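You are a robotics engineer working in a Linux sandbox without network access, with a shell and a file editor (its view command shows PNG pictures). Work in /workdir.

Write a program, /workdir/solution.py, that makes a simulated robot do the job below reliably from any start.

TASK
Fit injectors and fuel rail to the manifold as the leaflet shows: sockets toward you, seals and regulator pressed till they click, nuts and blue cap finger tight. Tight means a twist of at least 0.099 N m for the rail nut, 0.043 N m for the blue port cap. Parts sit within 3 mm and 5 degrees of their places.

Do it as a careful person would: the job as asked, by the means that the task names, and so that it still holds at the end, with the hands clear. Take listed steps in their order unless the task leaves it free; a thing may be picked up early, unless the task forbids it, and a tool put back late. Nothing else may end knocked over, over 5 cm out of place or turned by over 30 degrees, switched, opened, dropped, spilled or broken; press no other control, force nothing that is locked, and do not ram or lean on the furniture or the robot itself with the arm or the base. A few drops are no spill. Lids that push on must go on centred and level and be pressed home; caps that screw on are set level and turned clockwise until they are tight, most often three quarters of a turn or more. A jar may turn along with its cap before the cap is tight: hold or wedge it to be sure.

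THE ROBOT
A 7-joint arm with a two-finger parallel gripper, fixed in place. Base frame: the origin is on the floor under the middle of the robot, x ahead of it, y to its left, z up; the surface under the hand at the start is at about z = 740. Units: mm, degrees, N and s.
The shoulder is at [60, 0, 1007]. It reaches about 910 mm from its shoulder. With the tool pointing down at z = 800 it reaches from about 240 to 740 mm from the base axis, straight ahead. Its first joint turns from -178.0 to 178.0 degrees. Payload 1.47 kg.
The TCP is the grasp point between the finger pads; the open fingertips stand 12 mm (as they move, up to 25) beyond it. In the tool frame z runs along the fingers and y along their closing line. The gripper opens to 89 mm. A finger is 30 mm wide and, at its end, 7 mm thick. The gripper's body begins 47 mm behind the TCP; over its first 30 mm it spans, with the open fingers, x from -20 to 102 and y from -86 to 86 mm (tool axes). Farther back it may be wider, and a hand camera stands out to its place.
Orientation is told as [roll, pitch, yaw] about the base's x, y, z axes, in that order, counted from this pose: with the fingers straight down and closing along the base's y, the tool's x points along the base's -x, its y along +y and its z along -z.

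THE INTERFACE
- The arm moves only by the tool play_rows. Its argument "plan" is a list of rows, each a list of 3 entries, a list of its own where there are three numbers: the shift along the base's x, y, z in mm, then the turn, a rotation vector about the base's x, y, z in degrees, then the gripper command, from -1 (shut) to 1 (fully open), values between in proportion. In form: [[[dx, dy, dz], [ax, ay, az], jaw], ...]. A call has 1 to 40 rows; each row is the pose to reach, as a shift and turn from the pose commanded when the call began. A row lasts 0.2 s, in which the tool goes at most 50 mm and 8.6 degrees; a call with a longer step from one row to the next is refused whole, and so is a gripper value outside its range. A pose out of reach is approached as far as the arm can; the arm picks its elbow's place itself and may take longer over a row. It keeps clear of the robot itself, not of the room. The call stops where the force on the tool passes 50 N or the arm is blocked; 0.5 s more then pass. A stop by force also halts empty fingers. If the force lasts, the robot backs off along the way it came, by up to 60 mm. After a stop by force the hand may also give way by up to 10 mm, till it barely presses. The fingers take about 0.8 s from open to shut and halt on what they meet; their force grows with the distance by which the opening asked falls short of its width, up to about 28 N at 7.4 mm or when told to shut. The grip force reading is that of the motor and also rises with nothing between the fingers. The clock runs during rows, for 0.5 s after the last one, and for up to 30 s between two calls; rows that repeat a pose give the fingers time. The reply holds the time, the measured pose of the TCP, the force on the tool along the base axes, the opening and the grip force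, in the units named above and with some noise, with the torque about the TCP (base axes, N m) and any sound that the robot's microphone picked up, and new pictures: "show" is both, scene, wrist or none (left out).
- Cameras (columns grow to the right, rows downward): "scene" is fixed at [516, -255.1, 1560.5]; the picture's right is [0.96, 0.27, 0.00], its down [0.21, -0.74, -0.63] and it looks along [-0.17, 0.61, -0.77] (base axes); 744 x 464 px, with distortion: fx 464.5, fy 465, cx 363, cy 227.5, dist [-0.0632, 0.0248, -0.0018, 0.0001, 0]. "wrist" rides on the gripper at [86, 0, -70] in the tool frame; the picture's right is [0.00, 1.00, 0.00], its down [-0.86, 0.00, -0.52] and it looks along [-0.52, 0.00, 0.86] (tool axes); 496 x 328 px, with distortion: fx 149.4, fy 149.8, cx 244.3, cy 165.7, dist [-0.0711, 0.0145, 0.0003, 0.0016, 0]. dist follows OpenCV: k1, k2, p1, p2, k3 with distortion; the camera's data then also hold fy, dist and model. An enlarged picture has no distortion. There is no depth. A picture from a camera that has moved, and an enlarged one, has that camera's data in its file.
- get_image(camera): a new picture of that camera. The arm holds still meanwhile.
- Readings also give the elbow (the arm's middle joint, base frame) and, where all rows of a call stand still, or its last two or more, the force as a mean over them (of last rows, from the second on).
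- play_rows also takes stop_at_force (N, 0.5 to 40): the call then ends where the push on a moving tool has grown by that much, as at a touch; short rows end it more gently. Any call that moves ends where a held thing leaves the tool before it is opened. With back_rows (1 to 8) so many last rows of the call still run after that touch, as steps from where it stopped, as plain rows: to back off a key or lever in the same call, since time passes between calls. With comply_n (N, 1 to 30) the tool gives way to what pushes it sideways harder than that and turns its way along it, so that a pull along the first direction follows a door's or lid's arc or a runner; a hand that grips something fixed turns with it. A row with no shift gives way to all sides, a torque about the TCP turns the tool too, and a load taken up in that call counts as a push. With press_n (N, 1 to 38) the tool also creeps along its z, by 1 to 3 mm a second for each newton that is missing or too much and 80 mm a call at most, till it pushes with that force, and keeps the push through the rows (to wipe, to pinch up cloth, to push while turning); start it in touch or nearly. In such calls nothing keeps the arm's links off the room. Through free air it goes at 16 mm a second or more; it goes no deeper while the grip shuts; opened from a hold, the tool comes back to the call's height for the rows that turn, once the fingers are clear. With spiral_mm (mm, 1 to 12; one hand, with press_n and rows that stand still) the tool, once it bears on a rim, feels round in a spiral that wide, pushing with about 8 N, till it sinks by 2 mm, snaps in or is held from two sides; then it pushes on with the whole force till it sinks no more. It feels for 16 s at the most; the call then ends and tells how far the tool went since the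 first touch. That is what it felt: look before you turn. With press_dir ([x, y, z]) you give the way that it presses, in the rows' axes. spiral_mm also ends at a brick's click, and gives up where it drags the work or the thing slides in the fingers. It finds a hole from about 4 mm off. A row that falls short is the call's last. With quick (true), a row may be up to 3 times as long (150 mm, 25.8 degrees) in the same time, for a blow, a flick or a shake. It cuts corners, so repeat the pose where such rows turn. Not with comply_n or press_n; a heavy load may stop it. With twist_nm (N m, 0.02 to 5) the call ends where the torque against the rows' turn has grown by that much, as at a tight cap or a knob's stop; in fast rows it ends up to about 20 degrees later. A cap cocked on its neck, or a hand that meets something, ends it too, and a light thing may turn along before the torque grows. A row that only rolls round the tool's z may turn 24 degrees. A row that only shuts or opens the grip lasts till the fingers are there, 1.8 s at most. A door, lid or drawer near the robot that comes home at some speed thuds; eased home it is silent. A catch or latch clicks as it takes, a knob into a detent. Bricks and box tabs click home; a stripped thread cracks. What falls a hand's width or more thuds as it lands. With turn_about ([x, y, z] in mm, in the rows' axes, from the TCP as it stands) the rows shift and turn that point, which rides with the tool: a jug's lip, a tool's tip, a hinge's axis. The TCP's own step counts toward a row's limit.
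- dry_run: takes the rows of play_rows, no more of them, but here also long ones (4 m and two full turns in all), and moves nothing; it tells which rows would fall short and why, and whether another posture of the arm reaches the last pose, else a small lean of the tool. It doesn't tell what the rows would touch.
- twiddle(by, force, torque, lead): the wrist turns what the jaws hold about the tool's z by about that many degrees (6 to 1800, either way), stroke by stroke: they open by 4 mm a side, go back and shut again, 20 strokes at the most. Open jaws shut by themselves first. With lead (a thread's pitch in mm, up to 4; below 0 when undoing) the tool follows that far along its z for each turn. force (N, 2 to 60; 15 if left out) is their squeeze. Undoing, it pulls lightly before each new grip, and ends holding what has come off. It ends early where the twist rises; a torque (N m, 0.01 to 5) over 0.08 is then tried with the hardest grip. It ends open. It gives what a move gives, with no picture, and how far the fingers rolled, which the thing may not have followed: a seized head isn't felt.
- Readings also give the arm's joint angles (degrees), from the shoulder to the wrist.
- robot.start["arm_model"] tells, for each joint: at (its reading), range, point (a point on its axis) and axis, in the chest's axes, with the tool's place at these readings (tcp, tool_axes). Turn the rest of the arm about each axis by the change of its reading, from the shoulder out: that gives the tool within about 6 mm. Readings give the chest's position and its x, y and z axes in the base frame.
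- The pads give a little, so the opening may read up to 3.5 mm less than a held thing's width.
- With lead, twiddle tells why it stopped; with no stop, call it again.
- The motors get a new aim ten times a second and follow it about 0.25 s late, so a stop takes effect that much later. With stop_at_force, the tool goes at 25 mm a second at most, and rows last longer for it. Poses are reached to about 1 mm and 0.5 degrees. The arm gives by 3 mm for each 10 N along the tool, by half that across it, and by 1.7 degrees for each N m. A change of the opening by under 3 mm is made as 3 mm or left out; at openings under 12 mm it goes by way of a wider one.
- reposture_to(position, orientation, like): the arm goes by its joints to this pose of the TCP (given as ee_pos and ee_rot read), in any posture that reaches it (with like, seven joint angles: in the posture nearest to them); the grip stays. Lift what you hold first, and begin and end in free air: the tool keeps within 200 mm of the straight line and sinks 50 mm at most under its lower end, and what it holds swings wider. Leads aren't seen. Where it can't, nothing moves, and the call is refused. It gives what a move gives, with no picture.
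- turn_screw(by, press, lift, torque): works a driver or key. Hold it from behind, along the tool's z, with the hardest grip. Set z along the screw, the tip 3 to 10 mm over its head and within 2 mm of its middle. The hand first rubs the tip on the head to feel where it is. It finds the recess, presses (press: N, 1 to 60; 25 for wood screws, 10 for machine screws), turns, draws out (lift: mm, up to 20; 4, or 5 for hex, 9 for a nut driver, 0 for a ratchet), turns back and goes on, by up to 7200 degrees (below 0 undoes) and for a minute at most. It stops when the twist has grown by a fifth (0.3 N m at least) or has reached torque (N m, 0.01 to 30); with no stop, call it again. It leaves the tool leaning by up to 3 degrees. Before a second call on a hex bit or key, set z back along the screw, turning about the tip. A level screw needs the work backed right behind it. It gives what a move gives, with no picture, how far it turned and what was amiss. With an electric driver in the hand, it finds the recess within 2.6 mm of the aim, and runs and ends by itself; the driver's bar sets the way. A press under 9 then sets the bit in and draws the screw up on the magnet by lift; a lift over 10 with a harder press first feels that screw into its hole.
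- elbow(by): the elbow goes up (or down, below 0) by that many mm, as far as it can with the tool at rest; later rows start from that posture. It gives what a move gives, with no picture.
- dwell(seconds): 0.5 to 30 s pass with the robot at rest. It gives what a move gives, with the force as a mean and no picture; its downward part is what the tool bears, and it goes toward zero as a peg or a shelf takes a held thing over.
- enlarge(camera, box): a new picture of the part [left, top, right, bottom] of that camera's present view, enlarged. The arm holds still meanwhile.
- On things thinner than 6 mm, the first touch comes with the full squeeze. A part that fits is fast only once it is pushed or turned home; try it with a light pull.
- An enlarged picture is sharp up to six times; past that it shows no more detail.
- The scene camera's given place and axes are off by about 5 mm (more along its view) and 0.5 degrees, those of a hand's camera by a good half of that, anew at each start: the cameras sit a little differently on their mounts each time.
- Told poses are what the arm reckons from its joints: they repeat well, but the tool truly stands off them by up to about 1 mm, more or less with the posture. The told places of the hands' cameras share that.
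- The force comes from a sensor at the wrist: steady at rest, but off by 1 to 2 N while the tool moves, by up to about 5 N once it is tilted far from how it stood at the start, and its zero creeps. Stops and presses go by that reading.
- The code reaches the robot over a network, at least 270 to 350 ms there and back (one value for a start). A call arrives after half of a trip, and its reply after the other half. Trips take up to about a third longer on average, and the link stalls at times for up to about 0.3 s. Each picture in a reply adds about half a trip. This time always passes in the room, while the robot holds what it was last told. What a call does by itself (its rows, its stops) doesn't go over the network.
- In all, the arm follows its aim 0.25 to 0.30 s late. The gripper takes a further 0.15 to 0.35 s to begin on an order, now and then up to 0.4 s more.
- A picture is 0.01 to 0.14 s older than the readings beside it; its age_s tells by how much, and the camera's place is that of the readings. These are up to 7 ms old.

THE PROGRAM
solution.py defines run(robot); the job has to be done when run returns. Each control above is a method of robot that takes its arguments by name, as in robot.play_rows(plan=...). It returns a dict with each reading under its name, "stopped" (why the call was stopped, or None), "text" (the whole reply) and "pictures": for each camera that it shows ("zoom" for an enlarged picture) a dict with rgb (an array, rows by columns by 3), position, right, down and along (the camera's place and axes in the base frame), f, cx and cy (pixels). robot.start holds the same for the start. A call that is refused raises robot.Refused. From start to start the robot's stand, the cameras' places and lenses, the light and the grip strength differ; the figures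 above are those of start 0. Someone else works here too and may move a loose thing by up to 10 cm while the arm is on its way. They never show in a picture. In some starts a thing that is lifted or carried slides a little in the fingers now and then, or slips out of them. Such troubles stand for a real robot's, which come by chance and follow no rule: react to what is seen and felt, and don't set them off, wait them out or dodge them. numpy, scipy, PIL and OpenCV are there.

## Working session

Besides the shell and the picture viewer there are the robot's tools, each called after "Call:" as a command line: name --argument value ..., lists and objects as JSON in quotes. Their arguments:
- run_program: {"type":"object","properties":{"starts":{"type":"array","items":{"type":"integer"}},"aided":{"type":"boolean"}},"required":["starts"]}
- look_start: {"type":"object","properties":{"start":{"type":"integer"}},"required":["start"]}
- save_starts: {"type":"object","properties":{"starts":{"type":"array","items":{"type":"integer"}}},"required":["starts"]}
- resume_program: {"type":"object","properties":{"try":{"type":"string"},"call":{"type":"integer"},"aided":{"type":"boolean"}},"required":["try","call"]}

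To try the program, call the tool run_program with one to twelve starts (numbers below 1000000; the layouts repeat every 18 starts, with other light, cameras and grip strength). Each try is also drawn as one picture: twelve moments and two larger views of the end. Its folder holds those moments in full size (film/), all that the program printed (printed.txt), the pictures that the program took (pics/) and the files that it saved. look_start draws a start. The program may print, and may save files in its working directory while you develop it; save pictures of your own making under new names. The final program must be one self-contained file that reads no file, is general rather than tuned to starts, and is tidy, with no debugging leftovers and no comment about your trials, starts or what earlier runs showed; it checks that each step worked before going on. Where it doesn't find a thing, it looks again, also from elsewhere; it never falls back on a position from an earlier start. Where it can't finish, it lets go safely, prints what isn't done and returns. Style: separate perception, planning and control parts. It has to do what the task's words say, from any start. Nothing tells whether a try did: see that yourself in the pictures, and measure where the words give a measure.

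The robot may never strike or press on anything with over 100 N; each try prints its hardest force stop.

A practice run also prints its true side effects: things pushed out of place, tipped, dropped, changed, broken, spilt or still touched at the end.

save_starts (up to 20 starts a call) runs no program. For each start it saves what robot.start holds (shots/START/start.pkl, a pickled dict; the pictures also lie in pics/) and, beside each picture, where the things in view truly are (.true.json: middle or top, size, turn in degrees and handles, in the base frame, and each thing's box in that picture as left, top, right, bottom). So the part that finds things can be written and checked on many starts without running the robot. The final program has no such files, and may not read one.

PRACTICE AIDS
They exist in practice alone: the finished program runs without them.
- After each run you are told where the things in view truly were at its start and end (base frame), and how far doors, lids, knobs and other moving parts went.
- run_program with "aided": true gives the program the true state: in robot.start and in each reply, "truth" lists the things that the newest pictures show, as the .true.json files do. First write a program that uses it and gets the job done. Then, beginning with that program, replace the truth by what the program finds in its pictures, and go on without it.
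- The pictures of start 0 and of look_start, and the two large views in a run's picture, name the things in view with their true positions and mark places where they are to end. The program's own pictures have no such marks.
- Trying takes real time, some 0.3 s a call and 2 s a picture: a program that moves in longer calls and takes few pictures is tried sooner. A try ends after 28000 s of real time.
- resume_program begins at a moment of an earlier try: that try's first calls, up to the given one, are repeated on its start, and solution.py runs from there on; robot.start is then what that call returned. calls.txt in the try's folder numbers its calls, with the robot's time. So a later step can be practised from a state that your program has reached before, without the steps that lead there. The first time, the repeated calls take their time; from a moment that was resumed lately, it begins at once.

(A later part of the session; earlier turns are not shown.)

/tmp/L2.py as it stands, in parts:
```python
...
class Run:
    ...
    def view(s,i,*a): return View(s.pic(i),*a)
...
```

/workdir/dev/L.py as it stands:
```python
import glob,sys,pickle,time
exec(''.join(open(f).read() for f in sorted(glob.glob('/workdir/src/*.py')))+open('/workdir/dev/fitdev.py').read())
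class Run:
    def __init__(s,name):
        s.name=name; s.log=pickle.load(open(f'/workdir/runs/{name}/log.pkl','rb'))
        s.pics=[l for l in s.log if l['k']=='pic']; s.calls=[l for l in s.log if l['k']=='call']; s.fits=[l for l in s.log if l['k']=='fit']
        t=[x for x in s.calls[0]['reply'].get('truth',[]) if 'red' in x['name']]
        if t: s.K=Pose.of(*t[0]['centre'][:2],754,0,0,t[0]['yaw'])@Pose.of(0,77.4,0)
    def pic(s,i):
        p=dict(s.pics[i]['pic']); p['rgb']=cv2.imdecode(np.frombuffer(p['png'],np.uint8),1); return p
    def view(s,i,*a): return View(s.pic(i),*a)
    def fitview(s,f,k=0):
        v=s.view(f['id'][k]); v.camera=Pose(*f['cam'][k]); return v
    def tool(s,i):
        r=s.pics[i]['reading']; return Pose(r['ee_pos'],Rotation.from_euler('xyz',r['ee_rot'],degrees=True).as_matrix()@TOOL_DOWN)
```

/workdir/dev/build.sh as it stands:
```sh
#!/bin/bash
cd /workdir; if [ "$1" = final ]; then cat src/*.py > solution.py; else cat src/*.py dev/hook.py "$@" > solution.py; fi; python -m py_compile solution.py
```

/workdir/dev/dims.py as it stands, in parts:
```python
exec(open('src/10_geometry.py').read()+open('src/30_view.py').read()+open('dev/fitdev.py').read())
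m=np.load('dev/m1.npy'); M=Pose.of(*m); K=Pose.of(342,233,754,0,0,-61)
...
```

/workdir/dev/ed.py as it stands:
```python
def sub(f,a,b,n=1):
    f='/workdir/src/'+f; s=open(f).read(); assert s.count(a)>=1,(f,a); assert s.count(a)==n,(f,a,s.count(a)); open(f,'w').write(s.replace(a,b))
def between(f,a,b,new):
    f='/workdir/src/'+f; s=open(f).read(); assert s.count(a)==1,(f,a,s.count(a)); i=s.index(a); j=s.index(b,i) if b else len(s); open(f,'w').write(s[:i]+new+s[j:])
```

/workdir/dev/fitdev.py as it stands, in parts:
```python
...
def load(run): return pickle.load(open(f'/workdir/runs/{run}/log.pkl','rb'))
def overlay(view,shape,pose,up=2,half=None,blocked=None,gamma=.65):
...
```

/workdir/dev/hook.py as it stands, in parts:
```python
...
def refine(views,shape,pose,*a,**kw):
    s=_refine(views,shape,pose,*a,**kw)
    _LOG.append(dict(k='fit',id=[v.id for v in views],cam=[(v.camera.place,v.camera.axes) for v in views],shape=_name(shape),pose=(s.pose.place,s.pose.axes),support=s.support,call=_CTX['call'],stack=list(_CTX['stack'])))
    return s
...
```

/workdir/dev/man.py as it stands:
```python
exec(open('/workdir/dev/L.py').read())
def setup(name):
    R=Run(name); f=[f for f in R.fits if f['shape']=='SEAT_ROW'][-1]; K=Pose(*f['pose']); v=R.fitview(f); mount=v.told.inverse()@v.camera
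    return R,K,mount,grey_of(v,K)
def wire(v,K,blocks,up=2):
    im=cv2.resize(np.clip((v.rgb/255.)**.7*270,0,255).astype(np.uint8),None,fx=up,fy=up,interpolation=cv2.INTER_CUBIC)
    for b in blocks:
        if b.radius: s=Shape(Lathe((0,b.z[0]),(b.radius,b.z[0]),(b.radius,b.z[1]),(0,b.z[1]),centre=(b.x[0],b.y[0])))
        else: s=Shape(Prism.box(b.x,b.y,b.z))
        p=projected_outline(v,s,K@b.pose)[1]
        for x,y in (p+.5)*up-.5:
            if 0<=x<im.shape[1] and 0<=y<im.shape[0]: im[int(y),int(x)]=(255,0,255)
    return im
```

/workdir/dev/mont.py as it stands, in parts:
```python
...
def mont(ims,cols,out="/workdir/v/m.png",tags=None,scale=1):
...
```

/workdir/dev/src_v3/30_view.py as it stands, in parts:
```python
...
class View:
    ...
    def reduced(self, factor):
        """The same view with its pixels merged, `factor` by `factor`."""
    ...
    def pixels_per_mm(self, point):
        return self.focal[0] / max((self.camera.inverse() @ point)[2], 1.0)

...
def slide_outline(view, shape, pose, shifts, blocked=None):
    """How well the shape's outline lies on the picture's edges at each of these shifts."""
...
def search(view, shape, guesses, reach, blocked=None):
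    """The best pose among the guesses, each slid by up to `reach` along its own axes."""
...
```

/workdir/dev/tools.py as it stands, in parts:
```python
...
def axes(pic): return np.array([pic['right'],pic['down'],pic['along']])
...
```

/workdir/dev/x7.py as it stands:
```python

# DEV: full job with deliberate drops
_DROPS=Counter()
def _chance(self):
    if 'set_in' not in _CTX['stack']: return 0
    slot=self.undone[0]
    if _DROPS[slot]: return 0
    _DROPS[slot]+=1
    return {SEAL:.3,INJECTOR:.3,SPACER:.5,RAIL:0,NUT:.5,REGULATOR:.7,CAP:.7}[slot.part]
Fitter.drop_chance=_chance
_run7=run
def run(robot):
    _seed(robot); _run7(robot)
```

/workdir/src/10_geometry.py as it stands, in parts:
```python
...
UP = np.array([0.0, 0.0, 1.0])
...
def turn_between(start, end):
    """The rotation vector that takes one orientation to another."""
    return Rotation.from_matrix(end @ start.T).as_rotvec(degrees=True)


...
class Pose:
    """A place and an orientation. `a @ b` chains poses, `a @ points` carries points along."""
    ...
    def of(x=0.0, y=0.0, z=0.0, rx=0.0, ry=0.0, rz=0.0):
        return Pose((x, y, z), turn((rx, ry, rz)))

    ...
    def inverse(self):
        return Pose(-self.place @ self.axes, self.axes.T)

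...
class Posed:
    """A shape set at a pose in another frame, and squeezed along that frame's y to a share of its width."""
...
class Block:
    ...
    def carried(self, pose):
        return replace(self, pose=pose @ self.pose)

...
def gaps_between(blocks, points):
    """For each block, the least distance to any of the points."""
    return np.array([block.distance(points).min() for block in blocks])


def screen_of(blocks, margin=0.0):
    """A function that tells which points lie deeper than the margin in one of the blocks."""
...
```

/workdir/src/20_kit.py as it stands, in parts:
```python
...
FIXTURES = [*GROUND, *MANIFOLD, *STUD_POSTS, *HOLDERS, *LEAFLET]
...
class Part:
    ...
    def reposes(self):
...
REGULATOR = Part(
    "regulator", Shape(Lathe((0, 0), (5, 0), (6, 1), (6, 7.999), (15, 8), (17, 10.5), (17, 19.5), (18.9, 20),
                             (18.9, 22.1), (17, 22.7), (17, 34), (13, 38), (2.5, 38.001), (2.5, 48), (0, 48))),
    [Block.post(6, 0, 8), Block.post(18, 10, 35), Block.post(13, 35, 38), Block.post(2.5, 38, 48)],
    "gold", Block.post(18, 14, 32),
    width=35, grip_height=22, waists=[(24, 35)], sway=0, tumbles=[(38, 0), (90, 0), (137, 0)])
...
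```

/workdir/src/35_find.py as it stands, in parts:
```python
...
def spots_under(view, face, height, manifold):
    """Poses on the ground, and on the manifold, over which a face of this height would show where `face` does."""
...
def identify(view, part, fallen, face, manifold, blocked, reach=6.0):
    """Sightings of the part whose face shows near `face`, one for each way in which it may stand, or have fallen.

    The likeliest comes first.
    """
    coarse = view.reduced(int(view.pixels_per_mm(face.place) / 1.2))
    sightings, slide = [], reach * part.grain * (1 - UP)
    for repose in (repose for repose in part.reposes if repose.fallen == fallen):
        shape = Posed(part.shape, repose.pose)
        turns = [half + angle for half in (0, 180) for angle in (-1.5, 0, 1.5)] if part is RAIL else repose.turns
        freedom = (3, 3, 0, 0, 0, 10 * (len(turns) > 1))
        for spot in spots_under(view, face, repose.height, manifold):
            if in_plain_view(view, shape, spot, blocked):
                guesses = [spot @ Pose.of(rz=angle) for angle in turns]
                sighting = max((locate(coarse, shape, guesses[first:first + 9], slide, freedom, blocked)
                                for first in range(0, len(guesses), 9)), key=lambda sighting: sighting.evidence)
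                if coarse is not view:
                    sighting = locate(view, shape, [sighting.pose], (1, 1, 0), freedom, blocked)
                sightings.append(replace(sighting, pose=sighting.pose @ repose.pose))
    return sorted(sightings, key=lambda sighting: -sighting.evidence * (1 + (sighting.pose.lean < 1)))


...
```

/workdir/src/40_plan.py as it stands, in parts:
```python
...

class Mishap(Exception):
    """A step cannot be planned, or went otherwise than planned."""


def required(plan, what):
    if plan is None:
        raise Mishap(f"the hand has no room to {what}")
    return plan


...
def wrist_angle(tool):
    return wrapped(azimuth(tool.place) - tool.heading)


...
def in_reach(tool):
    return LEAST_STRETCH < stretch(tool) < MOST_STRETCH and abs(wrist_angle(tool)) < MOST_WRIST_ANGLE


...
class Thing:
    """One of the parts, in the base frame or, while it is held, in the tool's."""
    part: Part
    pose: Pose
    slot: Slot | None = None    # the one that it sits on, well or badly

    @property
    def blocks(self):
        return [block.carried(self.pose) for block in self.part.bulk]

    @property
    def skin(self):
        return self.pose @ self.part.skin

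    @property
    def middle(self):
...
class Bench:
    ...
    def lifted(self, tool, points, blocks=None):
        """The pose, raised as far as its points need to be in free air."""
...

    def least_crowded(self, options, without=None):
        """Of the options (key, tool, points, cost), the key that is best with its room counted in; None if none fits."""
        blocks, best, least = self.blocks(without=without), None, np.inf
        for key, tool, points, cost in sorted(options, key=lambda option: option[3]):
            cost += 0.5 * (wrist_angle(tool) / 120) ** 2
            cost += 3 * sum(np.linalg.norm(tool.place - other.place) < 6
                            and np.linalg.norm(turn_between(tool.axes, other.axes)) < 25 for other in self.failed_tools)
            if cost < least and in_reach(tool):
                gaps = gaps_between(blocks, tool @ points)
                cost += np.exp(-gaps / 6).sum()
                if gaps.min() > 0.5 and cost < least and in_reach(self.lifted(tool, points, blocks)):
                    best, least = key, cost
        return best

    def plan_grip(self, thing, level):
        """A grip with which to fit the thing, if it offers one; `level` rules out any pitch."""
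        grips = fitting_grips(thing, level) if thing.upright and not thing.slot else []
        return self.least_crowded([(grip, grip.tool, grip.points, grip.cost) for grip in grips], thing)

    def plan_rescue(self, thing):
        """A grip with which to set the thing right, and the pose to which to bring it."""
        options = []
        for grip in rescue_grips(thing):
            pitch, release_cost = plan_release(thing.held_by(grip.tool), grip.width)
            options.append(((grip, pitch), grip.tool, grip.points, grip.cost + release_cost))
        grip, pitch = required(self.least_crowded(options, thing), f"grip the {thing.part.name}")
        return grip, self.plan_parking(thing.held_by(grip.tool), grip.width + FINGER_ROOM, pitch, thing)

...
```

```bash
cd /workdir && cat > /tmp/d3.py <<'E'
exec(open('/workdir/dev/man.py').read())
R,K,mount,grey=setup('022_start15'); blocked=screen_of([b.carried(K) for b in FIXTURES],1.5); vs=[R.view(61+i,mount,grey) for i in(0,1)]
pose=[Pose(*p[4]) for p in pickle.load(open('/tmp/poses.pkl','rb')) if p[:2]==(15,61)][0]
print((K.inverse()@pose@(24*UP)),K.axes.T@pose.axes[:,2])
for v in vs: f=refine([v],REGULATOR.shape,pose,(3,3,0,0,0,0),blocked); print(f.support,f.evidence)
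f=refine(vs,REGULATOR.shape,pose,(3,3,2,3,3,0),blocked); print(f.support,f.evidence)
rp=REGULATOR.reposes[2]; print(rp.pose.lean,rp.height)
v=vs[0]; coarse=v.reduced(int(v.pixels_per_mm(pose.place)/1.2)); print(coarse.pixels_per_mm(pose.place))
for spot in spots_under(v,K@Pose((169,14,27)),rp.height,K):
    print(K.inverse()@spot.place, K.inverse()@(pose@rp.pose.inverse()).place,(K.inverse()@pose@rp.pose.inverse()).heading)
    sh=Posed(REGULATOR.shape,rp.pose)
    for a in range(0,360,10):
        p=search(coarse,sh,[spot@Pose.of(rz=a)],(10,10,0),blocked); print(a,'%.3f'%slide_outline(coarse,sh,p,np.zeros((1,3)),blocked)[0],(K.inverse()@p.place)[:2].round(),end='; ')
mont([overlay(v,REGULATOR.shape,f.pose,up=3,half=220,blocked=blocked) for v in vs],2)
E
python /tmp/d3.py
```

```text
[169.32  13.75  17.81] [-0.13 -0.99  0.02]
0.6139896373056994 177.4
0.77 271.2
0.683206106870229 437.4
89.99999999999999 26.750000000000004
1.2770577938941154
[169.  14.   0.] [169.41  14.47  -0.21] -97.37416930258911
0 0.376 [169.  15.]; 10 0.381 [167.  11.]; 20 0.362 [165.  11.]; 30 0.318 [167.  11.]; 40 0.323 [166.  10.]; 50 0.280 [165.  10.]; 60 0.224 [167.  14.]; 70 0.252 [171.  16.]; 80 0.289 [167.   4.]; 90 0.276 [163.   4.]; 100 0.214 [168.  14.]; 110 0.220 [163.  13.]; 120 0.219 [170.  20.]; 130 0.249 [167.  18.]; 140 0.295 [166.  11.]; 150 0.297 [170.  11.]; 160 0.357 [169.  12.]; 170 0.354 [171.  14.]; 180 0.379 [163.  13.]; 190 0.391 [164.  11.]; 200 0.329 [164.  11.]; 210 0.325 [156.  17.]; 220 0.260 [167.   5.]; 230 0.230 [165.   4.]; 240 0.212 [171.  11.]; 250 0.243 [170.  14.]; 260 0.367 [170.  15.]; 270 0.301 [168.  15.]; 280 0.227 [169.  14.]; 290 0.243 [167.  11.]; 300 0.227 [166.  10.]; 310 0.275 [167.  23.]; 320 0.341 [167.  22.]; 330 0.352 [164.  22.]; 340 0.367 [164.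  20.]; 350 0.345 [172.  13.]; 
```

View /workdir/v/m.png

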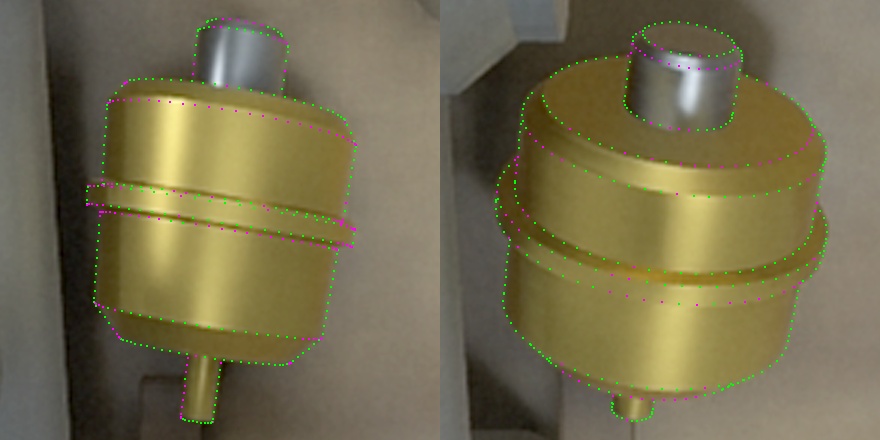

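```bash
cd /workdir && python - <<'E'
exec(open('/workdir/dev/ed.py').read())
sub('35_find.py','guesses[first:first + 9]','guesses[first:first + 6]')
sub('35_find.py','range(0, len(guesses), 9)','range(0, len(guesses), 6)')
between('40_plan.py','    def least_crowded(','    def plan_grip','''    def least_crowded(self, options, without=None, least_gap=SNUG_GAP):
        """Of the options (key, tool, points, cost), the key that is best with its room counted in, if any fits."""
        blocks, best, least = self.blocks(without=without), None, np.inf
        for key, tool, points, cost in sorted(options, key=lambda option: option[3]):
            cost += 0.5 * (wrist_angle(tool) / 120) ** 2 + 3 * sum(tool.near(other) for other in self.failed_tools)
            if cost < least and in_reach(tool):
                gaps = gaps_between(blocks, tool @ points)
                cost += np.exp(-gaps / 6).sum() + 8 * (gaps.min() < SNUG_GAP)
                if gaps.min() > least_gap and cost < least and in_reach(self.lifted(tool, points, blocks)):
                    best, least = key, cost
        return best

''')
sub('40_plan.py','required(self.least_crowded(options, thing), f"grip the {thing.part.name}")','required(self.least_crowded(options, thing, least_gap=-1.5), f"grip the {thing.part.name}")')
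sub('40_plan.py','''class Mishap(Exception):''','''SNUG_GAP = 0.5


class Mishap(Exception):''')
sub('10_geometry.py','''    @property
    def heading(self):''','''    def near(self, other):
        return np.linalg.norm(self.place - other.place) < 6 and np.linalg.norm(turn_between(self.axes, other.axes)) < 25

    @property
    def heading(self):''')
E
python dev/t11.py 5:66 10:62 10:58 & python dev/t8.py 15 reg; wait
rm -rf dev/src_v4; cp -r src dev/src_v4; dev/build.sh dev/drop.py dev/x7.py
```

```text
15 61 reg t 90 z 18.0 | lean 89 sup 0.68 [ 0.2 -0.1 -0.2]  8.4s 
5:66 seal [-236.   43.   11.] l89 | p20 w12>p-0 l89 at[255. -88.  12.] | p10 w22>p-37 l42 at[255. -88.  13.] => GRIP 9s
10:58 spac [165.  76.  22.] l0 | p0 w18>p0 l0 at[255. -88.  16.] => GRIP 17s
10:62 seal [-237.   41.   10.] l90 | p10 w12>p-0 l90 at[255. -88.  12.] | p10 w22>p-37 l43 at[255. -88.  13.] => GRIP 7s
```

```bash
cd /workdir && dev/build.sh
```

```text
(no output)
```

Call:
run_program --starts '[28,29,30,31,32,33,34,35]'

```text
start 28: the program ran to its end; ended at 1517 s after 510 calls; force stops 0; side effects: none; picture: runs/024_start28/film.png
truly, at the start (base frame, mm): yellow injector middle [333.0, 525.0, 790.0], turned -61.0 degrees; yellow injector middle [377.0, 549.0, 790.0], turned -61.0 degrees; yellow injector middle [421.0, 574.0, 790.0], turned -61.0 degrees; yellow injector middle [465.0, 598.0, 790.0], turned -61.0 degrees; rail spacer middle [654.0, 166.0, 769.0], turned -61.0 degrees; rail spacer middle [697.0, 190.0, 769.0], turned -61.0 degrees; red fuel rail middle [442.0, 283.0, 777.0], turned -61.0 degrees; black injector seal middle [367.0, 479.0, 760.0], turned -61.0 degrees; black injector seal middle [411.0, 503.0, 760.0], turned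 -61.0 degrees; black injector seal middle [454.0, 527.0, 760.0], turned -61.0 degrees; black injector seal middle [498.0, 551.0, 760.0], turned -61.0 degrees; rail nut middle [567.0, 116.0, 759.0], turned -61.0 degrees; rail nut middle [611.0, 140.0, 759.0], turned -61.0 degrees; pressure regulator middle [703.0, 128.0, 780.0], turned -61.0 degrees; blue port cap middle [622.0, 88.0, 761.0], turned -61.0 degrees; inlet manifold middle [537.0, 336.0, 830.0], turned -61.0 degrees
truly, at the end (base frame, mm): yellow injector middle [444.0, 429.0, 842.0], turned -61.0 degrees; yellow injector middle [485.0, 355.0, 842.0], turned -61.0 degrees; yellow injector middle [526.0, 282.0, 842.0], turned -61.0 degrees; yellow injector middle [566.0, 208.0, 842.0], turned -61.0 degrees; rail spacer middle [493.0, 408.0, 875.0], turned 59.0 degrees; rail spacer middle [575.0, 261.0, 875.0], turned -1.0 degrees; red fuel rail middle [522.0, 327.0, 886.0], turned -61.0 degrees; black injector seal middle [450.0, 432.0, 818.0], turned -47.0 degrees; black injector seal middle [491.0, 358.0, 818.0], turned -137.0 degrees; black injector seal middle [531.0, 285.0, 818.0], turned -166.0 degrees; black injector seal middle [572.0, 211.0, 818.0], turned -121.0 degrees; rail nut middle [493.0, 408.0, 900.0], turned 67.0 degrees; rail nut middle [574.0, 261.0, 900.0], turned -143.0 degrees; pressure regulator middle [577.0, 203.0, 920.0], turned -61.0 degrees; blue port cap middle [445.0, 441.0, 907.0], turned -22.0 degrees; inlet manifold middle [537.0, 336.0, 830.0], turned -61.0 degrees
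All is fitted.

start 29: the program ran to its end; ended at 1451 s after 496 calls; force stops 0; side effects: none; picture: runs/024_start29/film.png
truly, at the start (base frame, mm): yellow injector middle [283.0, 475.0, 790.0], turned -61.0 degrees; yellow injector middle [327.0, 499.0, 790.0], turned -61.0 degrees; yellow injector middle [371.0, 524.0, 790.0], turned -61.0 degrees; yellow injector middle [415.0, 548.0, 790.0], turned -61.0 degrees; rail spacer middle [603.0, 116.0, 769.0], turned -61.0 degrees; rail spacer middle [647.0, 140.0, 769.0], turned -61.0 degrees; red fuel rail middle [391.0, 233.0, 777.0], turned -61.0 degrees; black injector seal middle [317.0, 429.0, 760.0], turned -61.0 degrees; black injector seal middle [361.0, 453.0, 760.0], turned -61.0 degrees; black injector seal middle [404.0, 477.0, 760.0], turned -61.0 degrees; black injector seal middle [448.0, 501.0, 760.0], turned -61.0 degrees; rail nut middle [517.0, 66.0, 759.0], turned -61.0 degrees; rail nut middle [561.0, 90.0, 759.0], turned -61.0 degrees; pressure regulator middle [653.0, 78.0, 780.0], turned -61.0 degrees; blue port cap middle [572.0, 38.0, 761.0], turned -61.0 degrees; inlet manifold middle [487.0, 286.0, 830.0], turned -61.0 degrees
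truly, at the end (base frame, mm): yellow injector middle [395.0, 379.0, 842.0], turned -61.0 degrees; yellow injector middle [435.0, 305.0, 842.0], turned -61.0 degrees; yellow injector middle [476.0, 232.0, 842.0], turned -61.0 degrees; yellow injector middle [516.0, 158.0, 842.0], turned -61.0 degrees; rail spacer middle [444.0, 358.0, 875.0], turned 59.0 degrees; rail spacer middle [524.0, 211.0, 875.0], turned -1.0 degrees; red fuel rail middle [472.0, 277.0, 886.0], turned -61.0 degrees; black injector seal middle [400.0, 382.0, 818.0], turned -46.0 degrees; black injector seal middle [441.0, 308.0, 818.0], turned -137.0 degrees; black injector seal middle [482.0, 235.0, 818.0], turned -166.0 degrees; black injector seal middle [522.0, 161.0, 818.0], turned -138.0 degrees; rail nut middle [443.0, 358.0, 900.0], turned 67.0 degrees; rail nut middle [525.0, 211.0, 900.0], turned -24.0 degrees; pressure regulator middle [527.0, 153.0, 920.0], turned -46.0 degrees; blue port cap middle [396.0, 391.0, 907.0], turned -7.0 degrees; inlet manifold middle [488.0, 286.0, 830.0], turned -61.0 degrees
All is fitted.

start 30: the program ran to its end; ended at 2269 s after 805 calls; force stops 0; side effects: yellow injector on the floor; yellow injector on the floor; picture: runs/024_start30/film.png
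truly, at the start (base frame, mm): yellow injector middle [234.0, 575.0, 790.0], turned -61.0 degrees; yellow injector middle [277.0, 599.0, 790.0], turned -61.0 degrees; yellow injector middle [321.0, 624.0, 790.0], turned -61.0 degrees; yellow injector middle [365.0, 648.0, 790.0], turned -61.0 degrees; rail spacer middle [554.0, 216.0, 769.0], turned -61.0 degrees; rail spacer middle [597.0, 240.0, 769.0], turned -61.0 degrees; red fuel rail middle [342.0, 333.0, 777.0], turned -61.0 degrees; black injector seal middle [267.0, 529.0, 760.0], turned -61.0 degrees; black injector seal middle [311.0, 553.0, 760.0], turned -61.0 degrees; black injector seal middle [354.0, 577.0, 760.0], turned -61.0 degrees; black injector seal middle [398.0, 601.0, 760.0], turned -61.0 degrees; rail nut middle [467.0, 166.0, 759.0], turned -61.0 degrees; rail nut middle [511.0, 190.0, 759.0], turned -61.0 degrees; pressure regulator middle [603.0, 178.0, 780.0], turned -61.0 degrees; blue port cap middle [522.0, 138.0, 761.0], turned -61.0 degrees
truly, at the end (base frame, mm): yellow injector middle [344.0, 479.0, 842.0], turned -61.0 degrees; yellow injector middle [355.0, 585.0, 788.0], turned -106.0 degrees; rail spacer middle [554.0, 216.0, 769.0], turned -61.0 degrees; rail spacer middle [597.0, 240.0, 769.0], turned -61.0 degrees; red fuel rail middle [342.0, 333.0, 777.0], turned -61.0 degrees; black injector seal middle [273.0, 511.0, 760.0], turned -62.0 degrees; black injector seal middle [350.0, 482.0, 818.0], turned -61.0 degrees; black injector seal middle [391.0, 409.0, 818.0], turned -136.0 degrees; black injector seal middle [472.0, 261.0, 818.0], turned -114.0 degrees; rail nut middle [467.0, 166.0, 759.0], turned -61.0 degrees; rail nut middle [511.0, 190.0, 759.0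], turned -61.0 degrees; pressure regulator middle [603.0, 178.0, 780.0], turned -61.0 degrees; blue port cap middle [522.0, 138.0, 761.0], turned -61.0 degrees; inlet manifold middle [437.0, 386.0, 830.0], turned -61.0 degrees; fuel rail kit board middle [415.0, 374.0, 756.0], turned -61.0 degrees; fuel rail leaflet middle [644.0, 604.0, 873.0], turned -45.0 degrees
Stopped, because the place for injector 3 is not seen.
Not done: injector 3, injector 4, spacer 1, spacer 2, rail, nut 1, nut 2, regulator, blue cap

start 31: the program ran to its end; ended at 1442 s after 509 calls; force stops 0; side effects: none; picture: runs/024_start31/film.png
truly, at the start (base frame, mm): yellow injector middle [334.0, 575.0, 790.0], turned -61.0 degrees; yellow injector middle [377.0, 599.0, 790.0], turned -61.0 degrees; yellow injector middle [421.0, 624.0, 790.0], turned -61.0 degrees; yellow injector middle [465.0, 648.0, 790.0], turned -61.0 degrees; rail spacer middle [654.0, 216.0, 769.0], turned -61.0 degrees; rail spacer middle [697.0, 240.0, 769.0], turned -61.0 degrees; red fuel rail middle [442.0, 333.0, 777.0], turned -61.0 degrees; black injector seal middle [367.0, 529.0, 760.0], turned -61.0 degrees; black injector seal middle [411.0, 553.0, 760.0], turned -61.0 degrees; black injector seal middle [454.0, 577.0, 760.0], turned -61.0 degrees; black injector seal middle [498.0, 601.0, 760.0], turned -61.0 degrees; rail nut middle [567.0, 166.0, 759.0], turned -61.0 degrees; rail nut middle [611.0, 190.0, 759.0], turned -61.0 degrees; pressure regulator middle [703.0, 178.0, 780.0], turned -61.0 degrees; blue port cap middle [622.0, 138.0, 761.0], turned -61.0 degrees
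truly, at the end (base frame, mm): yellow injector middle [444.0, 479.0, 842.0], turned -61.0 degrees; yellow injector middle [485.0, 405.0, 842.0], turned -62.0 degrees; yellow injector middle [525.0, 332.0, 842.0], turned -61.0 degrees; yellow injector middle [566.0, 258.0, 842.0], turned -61.0 degrees; rail spacer middle [493.0, 458.0, 875.0], turned 59.0 degrees; rail spacer middle [575.0, 311.0, 875.0], turned 59.0 degrees; red fuel rail middle [522.0, 378.0, 886.0], turned -61.0 degrees; black injector seal middle [450.0, 482.0, 818.0], turned -61.0 degrees; black injector seal middle [491.0, 408.0, 818.0], turned -136.0 degrees; black injector seal middle [531.0, 335.0, 818.0], turned -167.0 degrees; black injector seal middle [572.0, 261.0, 818.0], turned -121.0 degrees; rail nut middle [493.0, 458.0, 900.0], turned 80.0 degrees; rail nut middle [574.0, 311.0, 900.0], turned -23.0 degrees; pressure regulator middle [577.0, 253.0, 920.0], turned -61.0 degrees; blue port cap middle [445.0, 491.0, 907.0], turned -22.0 degrees; inlet manifold middle [537.0, 386.0, 830.0], turned -61.0 degrees
All is fitted.

start 32: the program ran to its end; ended at 1440 s after 493 calls; force stops 0; side effects: none; picture: runs/024_start32/film.png
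truly, at the start (base frame, mm): yellow injector middle [283.0, 475.0, 790.0], turned -61.0 degrees; yellow injector middle [327.0, 499.0, 790.0], turned -61.0 degrees; yellow injector middle [371.0, 524.0, 790.0], turned -61.0 degrees; yellow injector middle [415.0, 548.0, 790.0], turned -61.0 degrees; rail spacer middle [603.0, 116.0, 769.0], turned -61.0 degrees; rail spacer middle [647.0, 140.0, 769.0], turned -61.0 degrees; red fuel rail middle [392.0, 233.0, 777.0], turned -61.0 degrees; black injector seal middle [317.0, 429.0, 760.0], turned -61.0 degrees; black injector seal middle [361.0, 453.0, 760.0], turned -61.0 degrees; black injector seal middle [404.0, 477.0, 760.0], turned -61.0 degrees; black injector seal middle [448.0, 501.0, 760.0], turned -61.0 degrees; rail nut middle [517.0, 66.0, 759.0], turned -61.0 degrees; rail nut middle [561.0, 90.0, 759.0], turned -61.0 degrees; pressure regulator middle [653.0, 78.0, 780.0], turned -61.0 degrees; blue port cap middle [572.0, 38.0, 761.0], turned -61.0 degrees; inlet manifold middle [487.0, 286.0, 830.0], turned -61.0 degrees
truly, at the end (base frame, mm): yellow injector middle [394.0, 379.0, 842.0], turned -61.0 degrees; yellow injector middle [435.0, 305.0, 842.0], turned -60.0 degrees; yellow injector middle [476.0, 232.0, 842.0], turned -61.0 degrees; yellow injector middle [516.0, 158.0, 842.0], turned -61.0 degrees; rail spacer middle [444.0, 358.0, 875.0], turned 59.0 degrees; rail spacer middle [525.0, 211.0, 875.0], turned 13.0 degrees; red fuel rail middle [472.0, 278.0, 886.0], turned -61.0 degrees; black injector seal middle [400.0, 382.0, 818.0], turned -151.0 degrees; black injector seal middle [441.0, 309.0, 818.0], turned -136.0 degrees; black injector seal middle [481.0, 235.0,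 818.0], turned -166.0 degrees; black injector seal middle [522.0, 161.0, 818.0], turned -136.0 degrees; rail nut middle [443.0, 358.0, 900.0], turned 66.0 degrees; rail nut middle [524.0, 211.0, 900.0], turned -25.0 degrees; pressure regulator middle [527.0, 153.0, 920.0], turned -46.0 degrees; blue port cap middle [395.0, 391.0, 907.0], turned -13.0 degrees; inlet manifold middle [488.0, 286.0, 830.0], turned -61.0 degrees
All is fitted.

start 33: the program ran to its end; ended at 1592 s after 533 calls; force stops 0; side effects: none; picture: runs/024_start33/film.png
truly, at the start (base frame, mm): yellow injector middle [233.0, 575.0, 790.0], turned -61.0 degrees; yellow injector middle [277.0, 599.0, 790.0], turned -61.0 degrees; yellow injector middle [321.0, 624.0, 790.0], turned -61.0 degrees; yellow injector middle [365.0, 648.0, 790.0], turned -61.0 degrees; rail spacer middle [553.0, 216.0, 769.0], turned -61.0 degrees; rail spacer middle [597.0, 240.0, 769.0], turned -61.0 degrees; red fuel rail middle [341.0, 333.0, 777.0], turned -61.0 degrees; black injector seal middle [267.0, 529.0, 760.0], turned -61.0 degrees; black injector seal middle [311.0, 553.0, 760.0], turned -61.0 degrees; black injector seal middle [354.0, 577.0, 760.0], turned -61.0 degrees; black injector seal middle [398.0, 601.0, 760.0], turned -61.0 degrees; rail nut middle [467.0, 166.0, 759.0], turned -61.0 degrees; rail nut middle [511.0, 190.0, 759.0], turned -61.0 degrees; pressure regulator middle [603.0, 178.0, 780.0], turned -61.0 degrees; blue port cap middle [522.0, 138.0, 761.0], turned -61.0 degrees; inlet manifold middle [437.0, 386.0, 830.0], turned -61.0 degrees
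truly, at the end (base frame, mm): yellow injector middle [344.0, 479.0, 842.0], turned -60.0 degrees; yellow injector middle [385.0, 405.0, 842.0], turned -61.0 degrees; yellow injector middle [425.0, 332.0, 842.0], turned -61.0 degrees; yellow injector middle [466.0, 258.0, 842.0], turned -61.0 degrees; rail spacer middle [393.0, 458.0, 875.0], turned 59.0 degrees; rail spacer middle [475.0, 311.0, 875.0], turned 59.0 degrees; red fuel rail middle [422.0, 378.0, 886.0], turned -61.0 degrees; black injector seal middle [350.0, 482.0, 818.0], turned -46.0 degrees; black injector seal middle [391.0, 408.0, 818.0], turned -136.0 degrees; black injector seal middle [431.0, 335.0, 818.0], turned -166.0 degrees; black injector seal middle [472.0, 261.0, 818.0], turned -137.0 degrees; rail nut middle [393.0, 458.0, 900.0], turned 22.0 degrees; rail nut middle [474.0, 311.0, 900.0], turned -8.0 degrees; pressure regulator middle [477.0, 253.0, 920.0], turned -16.0 degrees; blue port cap middle [345.0, 491.0, 907.0], turned -10.0 degrees; inlet manifold middle [437.0, 386.0, 830.0], turned -61.0 degrees
All is fitted.

start 34: the program ran to its end; ended at 1521 s after 529 calls; force stops 0; side effects: none; picture: runs/024_start34/film.png
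truly, at the start (base frame, mm): yellow injector middle [334.0, 575.0, 790.0], turned -61.0 degrees; yellow injector middle [377.0, 599.0, 790.0], turned -61.0 degrees; yellow injector middle [421.0, 624.0, 790.0], turned -61.0 degrees; yellow injector middle [465.0, 648.0, 790.0], turned -61.0 degrees; rail spacer middle [654.0, 216.0, 769.0], turned -61.0 degrees; rail spacer middle [697.0, 240.0, 769.0], turned -61.0 degrees; red fuel rail middle [442.0, 333.0, 777.0], turned -61.0 degrees; black injector seal middle [367.0, 529.0, 760.0], turned -61.0 degrees; black injector seal middle [411.0, 553.0, 760.0], turned -61.0 degrees; black injector seal middle [454.0, 577.0, 760.0], turned -61.0 degrees; black injector seal middle [498.0, 601.0, 760.0], turned -61.0 degrees; rail nut middle [567.0, 166.0, 759.0], turned -61.0 degrees; rail nut middle [611.0, 190.0, 759.0], turned -61.0 degrees; pressure regulator middle [703.0, 178.0, 780.0], turned -61.0 degrees; blue port cap middle [622.0, 138.0, 761.0], turned -61.0 degrees; inlet manifold middle [537.0, 386.0, 830.0], turned -61.0 degrees
truly, at the end (base frame, mm): yellow injector middle [444.0, 479.0, 842.0], turned -62.0 degrees; yellow injector middle [485.0, 405.0, 842.0], turned -61.0 degrees; yellow injector middle [525.0, 332.0, 842.0], turned -61.0 degrees; yellow injector middle [566.0, 258.0, 842.0], turned -61.0 degrees; rail spacer middle [493.0, 458.0, 875.0], turned 59.0 degrees; rail spacer middle [575.0, 311.0, 875.0], turned 59.0 degrees; red fuel rail middle [522.0, 378.0, 886.0], turned -61.0 degrees; black injector seal middle [450.0, 482.0, 818.0], turned -46.0 degrees; black injector seal middle [491.0, 408.0, 818.0], turned -127.0 degrees; black injector seal middle [531.0, 335.0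, 818.0], turned -174.0 degrees; black injector seal middle [572.0, 261.0, 818.0], turned -120.0 degrees; rail nut middle [493.0, 458.0, 900.0], turned 68.0 degrees; rail nut middle [574.0, 311.0, 900.0], turned -23.0 degrees; pressure regulator middle [577.0, 253.0, 920.0], turned -61.0 degrees; blue port cap middle [445.0, 491.0, 907.0], turned -22.0 degrees; inlet manifold middle [537.0, 386.0, 830.0], turned -61.0 degrees
All is fitted.

start 35: the program ran to its end; ended at 1410 s after 504 calls; force stops 0; side effects: none; picture: runs/024_start35/film.png
truly, at the start (base frame, mm): yellow injector middle [334.0, 575.0, 790.0], turned -61.0 degrees; yellow injector middle [377.0, 599.0, 790.0], turned -61.0 degrees; yellow injector middle [421.0, 624.0, 790.0], turned -61.0 degrees; yellow injector middle [465.0, 648.0, 790.0], turned -61.0 degrees; rail spacer middle [654.0, 216.0, 769.0], turned -61.0 degrees; rail spacer middle [697.0, 240.0, 769.0], turned -61.0 degrees; red fuel rail middle [442.0, 333.0, 777.0], turned -61.0 degrees; black injector seal middle [367.0, 529.0, 760.0], turned -61.0 degrees; black injector seal middle [411.0, 553.0, 760.0], turned -61.0 degrees; black injector seal middle [454.0, 577.0, 760.0], turned -61.0 degrees; black injector seal middle [498.0, 601.0, 760.0], turned -61.0 degrees; rail nut middle [567.0, 166.0, 759.0], turned -61.0 degrees; rail nut middle [611.0, 190.0, 759.0], turned -61.0 degrees; pressure regulator middle [703.0, 178.0, 780.0], turned -61.0 degrees; blue port cap middle [622.0, 138.0, 761.0], turned -61.0 degrees; inlet manifold middle [537.0, 386.0, 830.0], turned -61.0 degrees
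truly, at the end (base frame, mm): yellow injector middle [444.0, 479.0, 842.0], turned -61.0 degrees; yellow injector middle [485.0, 405.0, 842.0], turned -62.0 degrees; yellow injector middle [525.0, 332.0, 842.0], turned -61.0 degrees; yellow injector middle [566.0, 258.0, 842.0], turned -61.0 degrees; rail spacer middle [493.0, 457.0, 875.0], turned 59.0 degrees; rail spacer middle [574.0, 311.0, 875.0], turned 59.0 degrees; red fuel rail middle [522.0, 377.0, 886.0], turned -61.0 degrees; black injector seal middle [450.0, 482.0, 818.0], turned -46.0 degrees; black injector seal middle [491.0, 408.0, 818.0], turned -134.0 degrees; black injector seal middle [531.0, 335.0, 818.0], turned -164.0 degrees; black injector seal middle [572.0, 261.0, 818.0], turned -86.0 degrees; rail nut middle [493.0, 458.0, 900.0], turned 64.0 degrees; rail nut middle [574.0, 311.0, 900.0], turned -23.0 degrees; pressure regulator middle [577.0, 253.0, 920.0], turned -61.0 degrees; blue port cap middle [445.0, 491.0, 907.0], turned -9.0 degrees; inlet manifold middle [537.0, 386.0, 830.0], turned -61.0 degrees
All is fitted.
```

```bash
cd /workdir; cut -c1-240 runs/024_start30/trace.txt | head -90
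```

```text
[5 9s]  find_manifold (View) -> None 
[31 54s]  calibrate (126) -> None 
[38 66s]   patch_views ((((230,-60,260),90,((230,0))),((0,-60,260),90,((0,0))),((-230,-60,260),90,((-230,0))))) -> ((View,P[230.   0.   0.]h0.0l0.0),(View,P[0. 0. 0.]h0.0l0.0),(View,P[-230.    0.    0.]h0.0l0.0)) 
[38 66s]  survey () -> None rai[ 0 -91 23] inj[-264 100  34] inj[-264 -51  34] spa[205 50 15] reg[262 75 24] spa[205 100 15] inj[-264  0  34] inj[-265  50  34] sea[-207  50  6] sea[-207  0  6] sea[-207 -50  6] nut[207  0  6] sea[-207 100  6
[38 66s] set_up () -> None 
[42 103s] measure_slot (seal 1) -> P[-126.15    0.02   58.65]h0.0l0.0 
[47 113s]   examine (seaP[-206.93  -49.79    0.  ]h0.0l0.0,ndarray) -> seaP[-207.24  -50.51    0.67]h0.0l0.0 
[47 113s]  track_down (seaP[-207.24  -50.51    0.67]h0.0l0.0,G(p0,w22/34)) -> None 
[51 124s]  grasp (seaP[-207.24  -50.51    0.67]h0.0l0.0,G(p0,w22/34),P[-207.24  -50.51    0.67]h0.0l0.0) RAISED Mishap the fingers missed the seal
[51 124s] pick_up (seal 1) RAISED Mishap the fingers missed the seal
[52 126s] empty_hand () -> None 
[58 138s]  patch_views ((((230,-60,260),90,((230,0))),((0,-60,260),90,((0,0))),((-230,-60,260),90,((-230,0))))) -> ((View,P[230.   0.   0.]h0.0l0.0),(View,P[0. 0. 0.]h0.0l0.0),(View,P[-230.    0.    0.]h0.0l0.0)) 
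[58 138s] survey () -> None rai[ 0 -91 23] inj[-265 -51  34] inj[-264 100  34] spa[205 50 15] reg[262 75 24] inj[-264  0  34] spa[205 100 15] inj[-265  50  34] sea[-207  50  6] sea[-207  0  6] sea[-207 100  6] nut[207  0  6] blu[258 -15  8]
[62 174s] measure_slot (seal 1) -> P[-125.98    0.14   59.22]h0.0l0.0 
[66 182s]   examine (seaP[66.68 29.71 64.  ]h87.3l90.0,ndarray) -> None 
[70 192s]   examine (seaP[66.68 29.71 64.  ]h87.3l90.0,ndarray) -> None 
[74 204s]   examine (seaP[66.68 29.71 64.  ]h87.3l90.0,ndarray) -> None 
[74 204s]  track_down (seaP[66.68 29.71 64.  ]h87.3l90.0,None) RAISED Mishap the seal is not where it was seen
[74 204s] pick_up (seal 1) RAISED Mishap the seal is not where it was seen
[75 208s] empty_hand () -> None 
[81 218s]  patch_views ((((230,-60,260),90,((230,0))),((0,-60,260),90,((0,0))),((-230,-60,260),90,((-230,0))))) -> ((View,P[230.   0.   0.]h0.0l0.0),(View,P[0. 0. 0.]h0.0l0.0),(View,P[-230.    0.    0.]h0.0l0.0)) 
[89 261s]  patch_views ((((-330,-90,260),90,((-500,-30),(-340,-270))),((0,-90,260),90,((0,-270))),((330,-90,260),90,((500,-30),(340,-270))))) -> ((View,P[-500.  -30.    0.]h0.0l0.0),(View,P[-340. -270.    0.]h0.0l0.0),(View,P[   0. -270.   
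[89 261s] survey () -> None rai[ 0 -91 23] inj[-264 -51  34] inj[-264 100  34] reg[262 76 24] spa[205 51 15] spa[205 100 15] inj[-264  0  34] sea[-207  50  6] inj[-264  50  34] sea[-207  0  6] sea[-207 100  6] blu[258 -15  8] nut[207  0  6]
[93 299s] measure_slot (seal 1) -> P[-126.13    0.1    58.6 ]h0.0l0.0 
[97 309s]   examine (seaP[-206.97    0.01    0.  ]h0.0l0.0,ndarray) -> seaP[-207.43   -0.4     0.61]h0.0l0.0 
[97 309s]  track_down (seaP[-207.43   -0.4     0.61]h0.0l0.0,G(p0,w22/34)) -> None 
[101 320s]  grasp (seaP[-207.43   -0.4     0.61]h0.0l0.0,G(p0,w22/34),P[-207.43   -0.4     0.61]h0.0l0.0) -> None seaP[-0.01 -0.01 31.4 ]h179.8l179.9 w19.2 f3.2 J[ 67  36  -2  93   2  50 -54]
[101 320s] pick_up (seal 1) -> None 
[103 324s]   still_holds () -> True seaP[-0.01  0.04 31.92]h179.8l179.9 w19.2 f2.8 J[ 61  24  -2 103   1  53 -61]
[108 332s]  lower (P[-126.13    0.1    59.6 ]h0.0l0.0,3) -> 0.09 
[108 332s] set_in (seal 1) -> None 
[114 343s]  examine (seaP[-126.13    0.1    59.6 ]h0.0l0.0,ndarray) -> seaP[-126.05    0.54   59.9 ]h0.0l0.0 
[114 343s] inspect (seal 1) -> None 
[122 360s]  !! play_rows ['heard: snap'] 
[124 363s] press_home (seal 1) -> None 
[128 370s] measure_slot (seal 2) -> P[-42.08   0.26  58.68]h0.0l0.0 
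[133 381s]   examine (seaP[-206.98   49.85    0.  ]h0.0l0.0,ndarray) -> seaP[-207.1    49.38   -0.62]h0.0l0.0 
[133 381s]  track_down (seaP[-207.1    49.38   -0.62]h0.0l0.0,G(p0,w22/34)) -> None 
[137 393s]  grasp (seaP[-207.1    49.38   -0.62]h0.0l0.0,G(p0,w22/34),P[-207.1    49.38   -0.62]h0.0l0.0) -> None seaP[-0.19 -0.01 30.78]h-180.0l179.9 w18.4 f4.1 J[ 61  45   3  79  -3  56 -54]
[137 393s] pick_up (seal 2) -> None 
[139 398s]   still_holds () -> True seaP[ 0.77  0.33 29.7 ]h-180.0l179.9 w18.4 f4.5 J[ 61  18 -11 112   4  51   4]
[144 407s]  lower (P[-42.08   0.26  59.68]h-75.0l0.0,3) -> 0.39 
[144 407s] set_in (seal 2) -> None 
[150 416s]  examine (seaP[-42.08   0.26  59.68]h0.0l0.0,ndarray) -> seaP[-41.81   0.27  59.43]h0.0l0.0 
[150 416s] inspect (seal 2) -> None 
[158 432s]  !! play_rows ['heard: snap'] 
[160 435s] press_home (seal 2) -> None 
[164 440s] measure_slot (seal 3) -> P[41.94  0.38 58.91]h0.0l0.0 
[169 452s]   examine (seaP[-207.16   99.58    0.  ]h0.0l0.0,ndarray) -> seaP[-207.37   99.56   -0.08]h0.0l0.0 
[169 452s]  track_down (seaP[-207.37   99.56   -0.08]h0.0l0.0,G(p0,w22/34)) -> None 
[173 463s]  grasp (seaP[-207.37   99.56   -0.08]h0.0l0.0,G(p0,w22/34),P[-207.37   99.56   -0.08]h0.0l0.0) -> None seaP[ 0.21  0.   31.29]h179.9l179.9 w18.0 f5.4 J[ 60  55   1  60  -1  64 -58]
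[173 463s] pick_up (seal 3) -> None 
[175 469s]   still_holds () -> True seaP[ 0.21  0.17 31.62]h179.9l179.9 w18.0 f4.9 J[ 61  14 -20 119   6  49  23]
[181 479s]  lower (P[41.94  0.38 59.91]h-105.0l0.0,3) -> -1.21 
[181 479s] set_in (seal 3) -> None 
[187 488s]  examine (seaP[41.94  0.38 59.91]h0.0l0.0,ndarray) -> seaP[42.03  0.48 59.87]h0.0l0.0 
[187 488s] inspect (seal 3) -> None 
[194 502s]  !! play_rows ['heard: snap'] 
[196 505s] press_home (seal 3) -> None 
[200 512s] measure_slot (seal 4) -> P[126.03   0.5   58.5 ]h0.0l0.0 
[205 522s]   examine (seaP[-258.03 -261.31   -3.  ]h17.8l90.0,ndarray) -> None 
[209 532s]   examine (seaP[-258.03 -261.31   -3.  ]h17.8l90.0,ndarray) -> None 
[213 544s]   examine (seaP[-258.03 -261.31   -3.  ]h17.8l90.0,ndarray) -> None 
[213 544s]  track_down (seaP[-258.03 -261.31   -3.  ]h17.8l90.0,None) RAISED Mishap the seal is not where it was seen
[213 544s] pick_up (seal 4) RAISED Mishap the seal is not where it was seen
[214 547s] empty_hand () -> None 
[220 560s]  patch_views ((((230,-60,260),90,((230,0))),((0,-60,260),90,((0,0))),((-230,-60,260),90,((-230,0))))) -> ((View,P[230.   0.   0.]h0.0l0.0),(View,P[0. 0. 0.]h0.0l0.0),(View,P[-230.    0.    0.]h0.0l0.0)) 
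[228 602s]  patch_views ((((-330,-90,260),90,((-500,-30),(-340,-270))),((0,-90,260),90,((0,-270))),((330,-90,260),90,((500,-30),(340,-270))))) -> ((View,P[-500.  -30.    0.]h0.0l0.0),(View,P[-340. -270.    0.]h0.0l0.0),(View,P[   0. -270.  
[228 602s] survey () -> None rai[ 0 -91 23] inj[-264 -51  34] inj[-264 100  34] reg[262 76 24] spa[205 50 15] inj[-264  -1  34] spa[205 100 15] inj[-264  50  34] nut[207  0  6] blu[258 -15  8] nut[207 -50  6] sea[-125 -301  -3]l90
[232 639s] measure_slot (seal 4) -> P[126.03   0.49  59.11]h0.0l0.0 
[236 648s]   examine (seaP[-120.28 -297.42   -3.  ]h-146.3l90.0,ndarray) -> None 
[240 657s]   examine (seaP[-120.28 -297.42   -3.  ]h-146.3l90.0,ndarray) -> None 
[244 667s]   examine (seaP[-120.28 -297.42   -3.  ]h-146.3l90.0,ndarray) -> None 
[244 667s]  track_down (seaP[-120.28 -297.42   -3.  ]h-146.3l90.0,None) RAISED Mishap the seal is not where it was seen
[244 667s] pick_up (seal 4) RAISED Mishap the seal is not where it was seen
[245 670s] empty_hand () -> None 
[251 682s]  patch_views ((((230,-60,260),90,((230,0))),((0,-60,260),90,((0,0))),((-230,-60,260),90,((-230,0))))) -> ((View,P[230.   0.   0.]h0.0l0.0),(View,P[0. 0. 0.]h0.0l0.0),(View,P[-230.    0.    0.]h0.0l0.0)) 
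[259 724s]  patch_views ((((-330,-90,260),90,((-500,-30),(-340,-270))),((0,-90,260),90,((0,-270))),((330,-90,260),90,((500,-30),(340,-270))))) -> ((View,P[-500.  -30.    0.]h0.0l0.0),(View,P[-340. -270.    0.]h0.0l0.0),(View,P[   0. -270.  
[259 724s] survey () -> None rai[ 0 -91 23] inj[-264 -51  34] spa[205 50 15] inj[-264 100  34] reg[262 75 24] inj[-264  -1  34] spa[205 100 15] inj[-265  50  34] nut[207  0  6] blu[258 -15  8] nut[207 -50  6] sea[ -84 -262  -3]l90
[264 763s] measure_slot (seal 4) -> P[126.01   0.7   58.92]h0.0l0.0 
[268 771s]   examine (seaP[ -77.98 -263.86   -3.  ]h160.4l90.0,ndarray) -> None 
[272 780s]   examine (seaP[ -77.98 -263.86   -3.  ]h160.4l90.0,ndarray) -> None 
[276 792s]   examine (seaP[ -77.98 -263.86   -3.  ]h160.4l90.0,ndarray) -> None 
[276 792s]  track_down (seaP[ -77.98 -263.86   -3.  ]h160.4l90.0,None) RAISED Mishap the seal is not where it was seen
[276 792s] pick_up (seal 4) RAISED Mishap the seal is not where it was seen
[277 795s] empty_hand () -> None 
[283 806s]  patch_views ((((230,-60,260),90,((230,0))),((0,-60,260),90,((0,0))),((-230,-60,260),90,((-230,0))))) -> ((View,P[230.   0.   0.]h0.0l0.0),(View,P[0. 0. 0.]h0.0l0.0),(View,P[-230.    0.    0.]h0.0l0.0)) 
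[283 806s] survey () -> None rai[ 0 -91 23] inj[-264 -51  34] inj[-264 100  34] spa[205 50 15] reg[262 75 24] inj[-264  0  34] spa[205 100 15] inj[-264  50  34] nut[207  0  6] blu[258 -15  8] nut[207 -50  6] sea[47 1 72]l90
[287 844s] measure_slot (seal 4) -> P[126.06   0.46  58.73]h0.0l0.0 
[291 850s]   examine (seaP[53.32  1.77 72.  ]h-173.2l90.0,ndarray) -> seaP[42.03  0.44 58.66]h-173.2l0.0 
```

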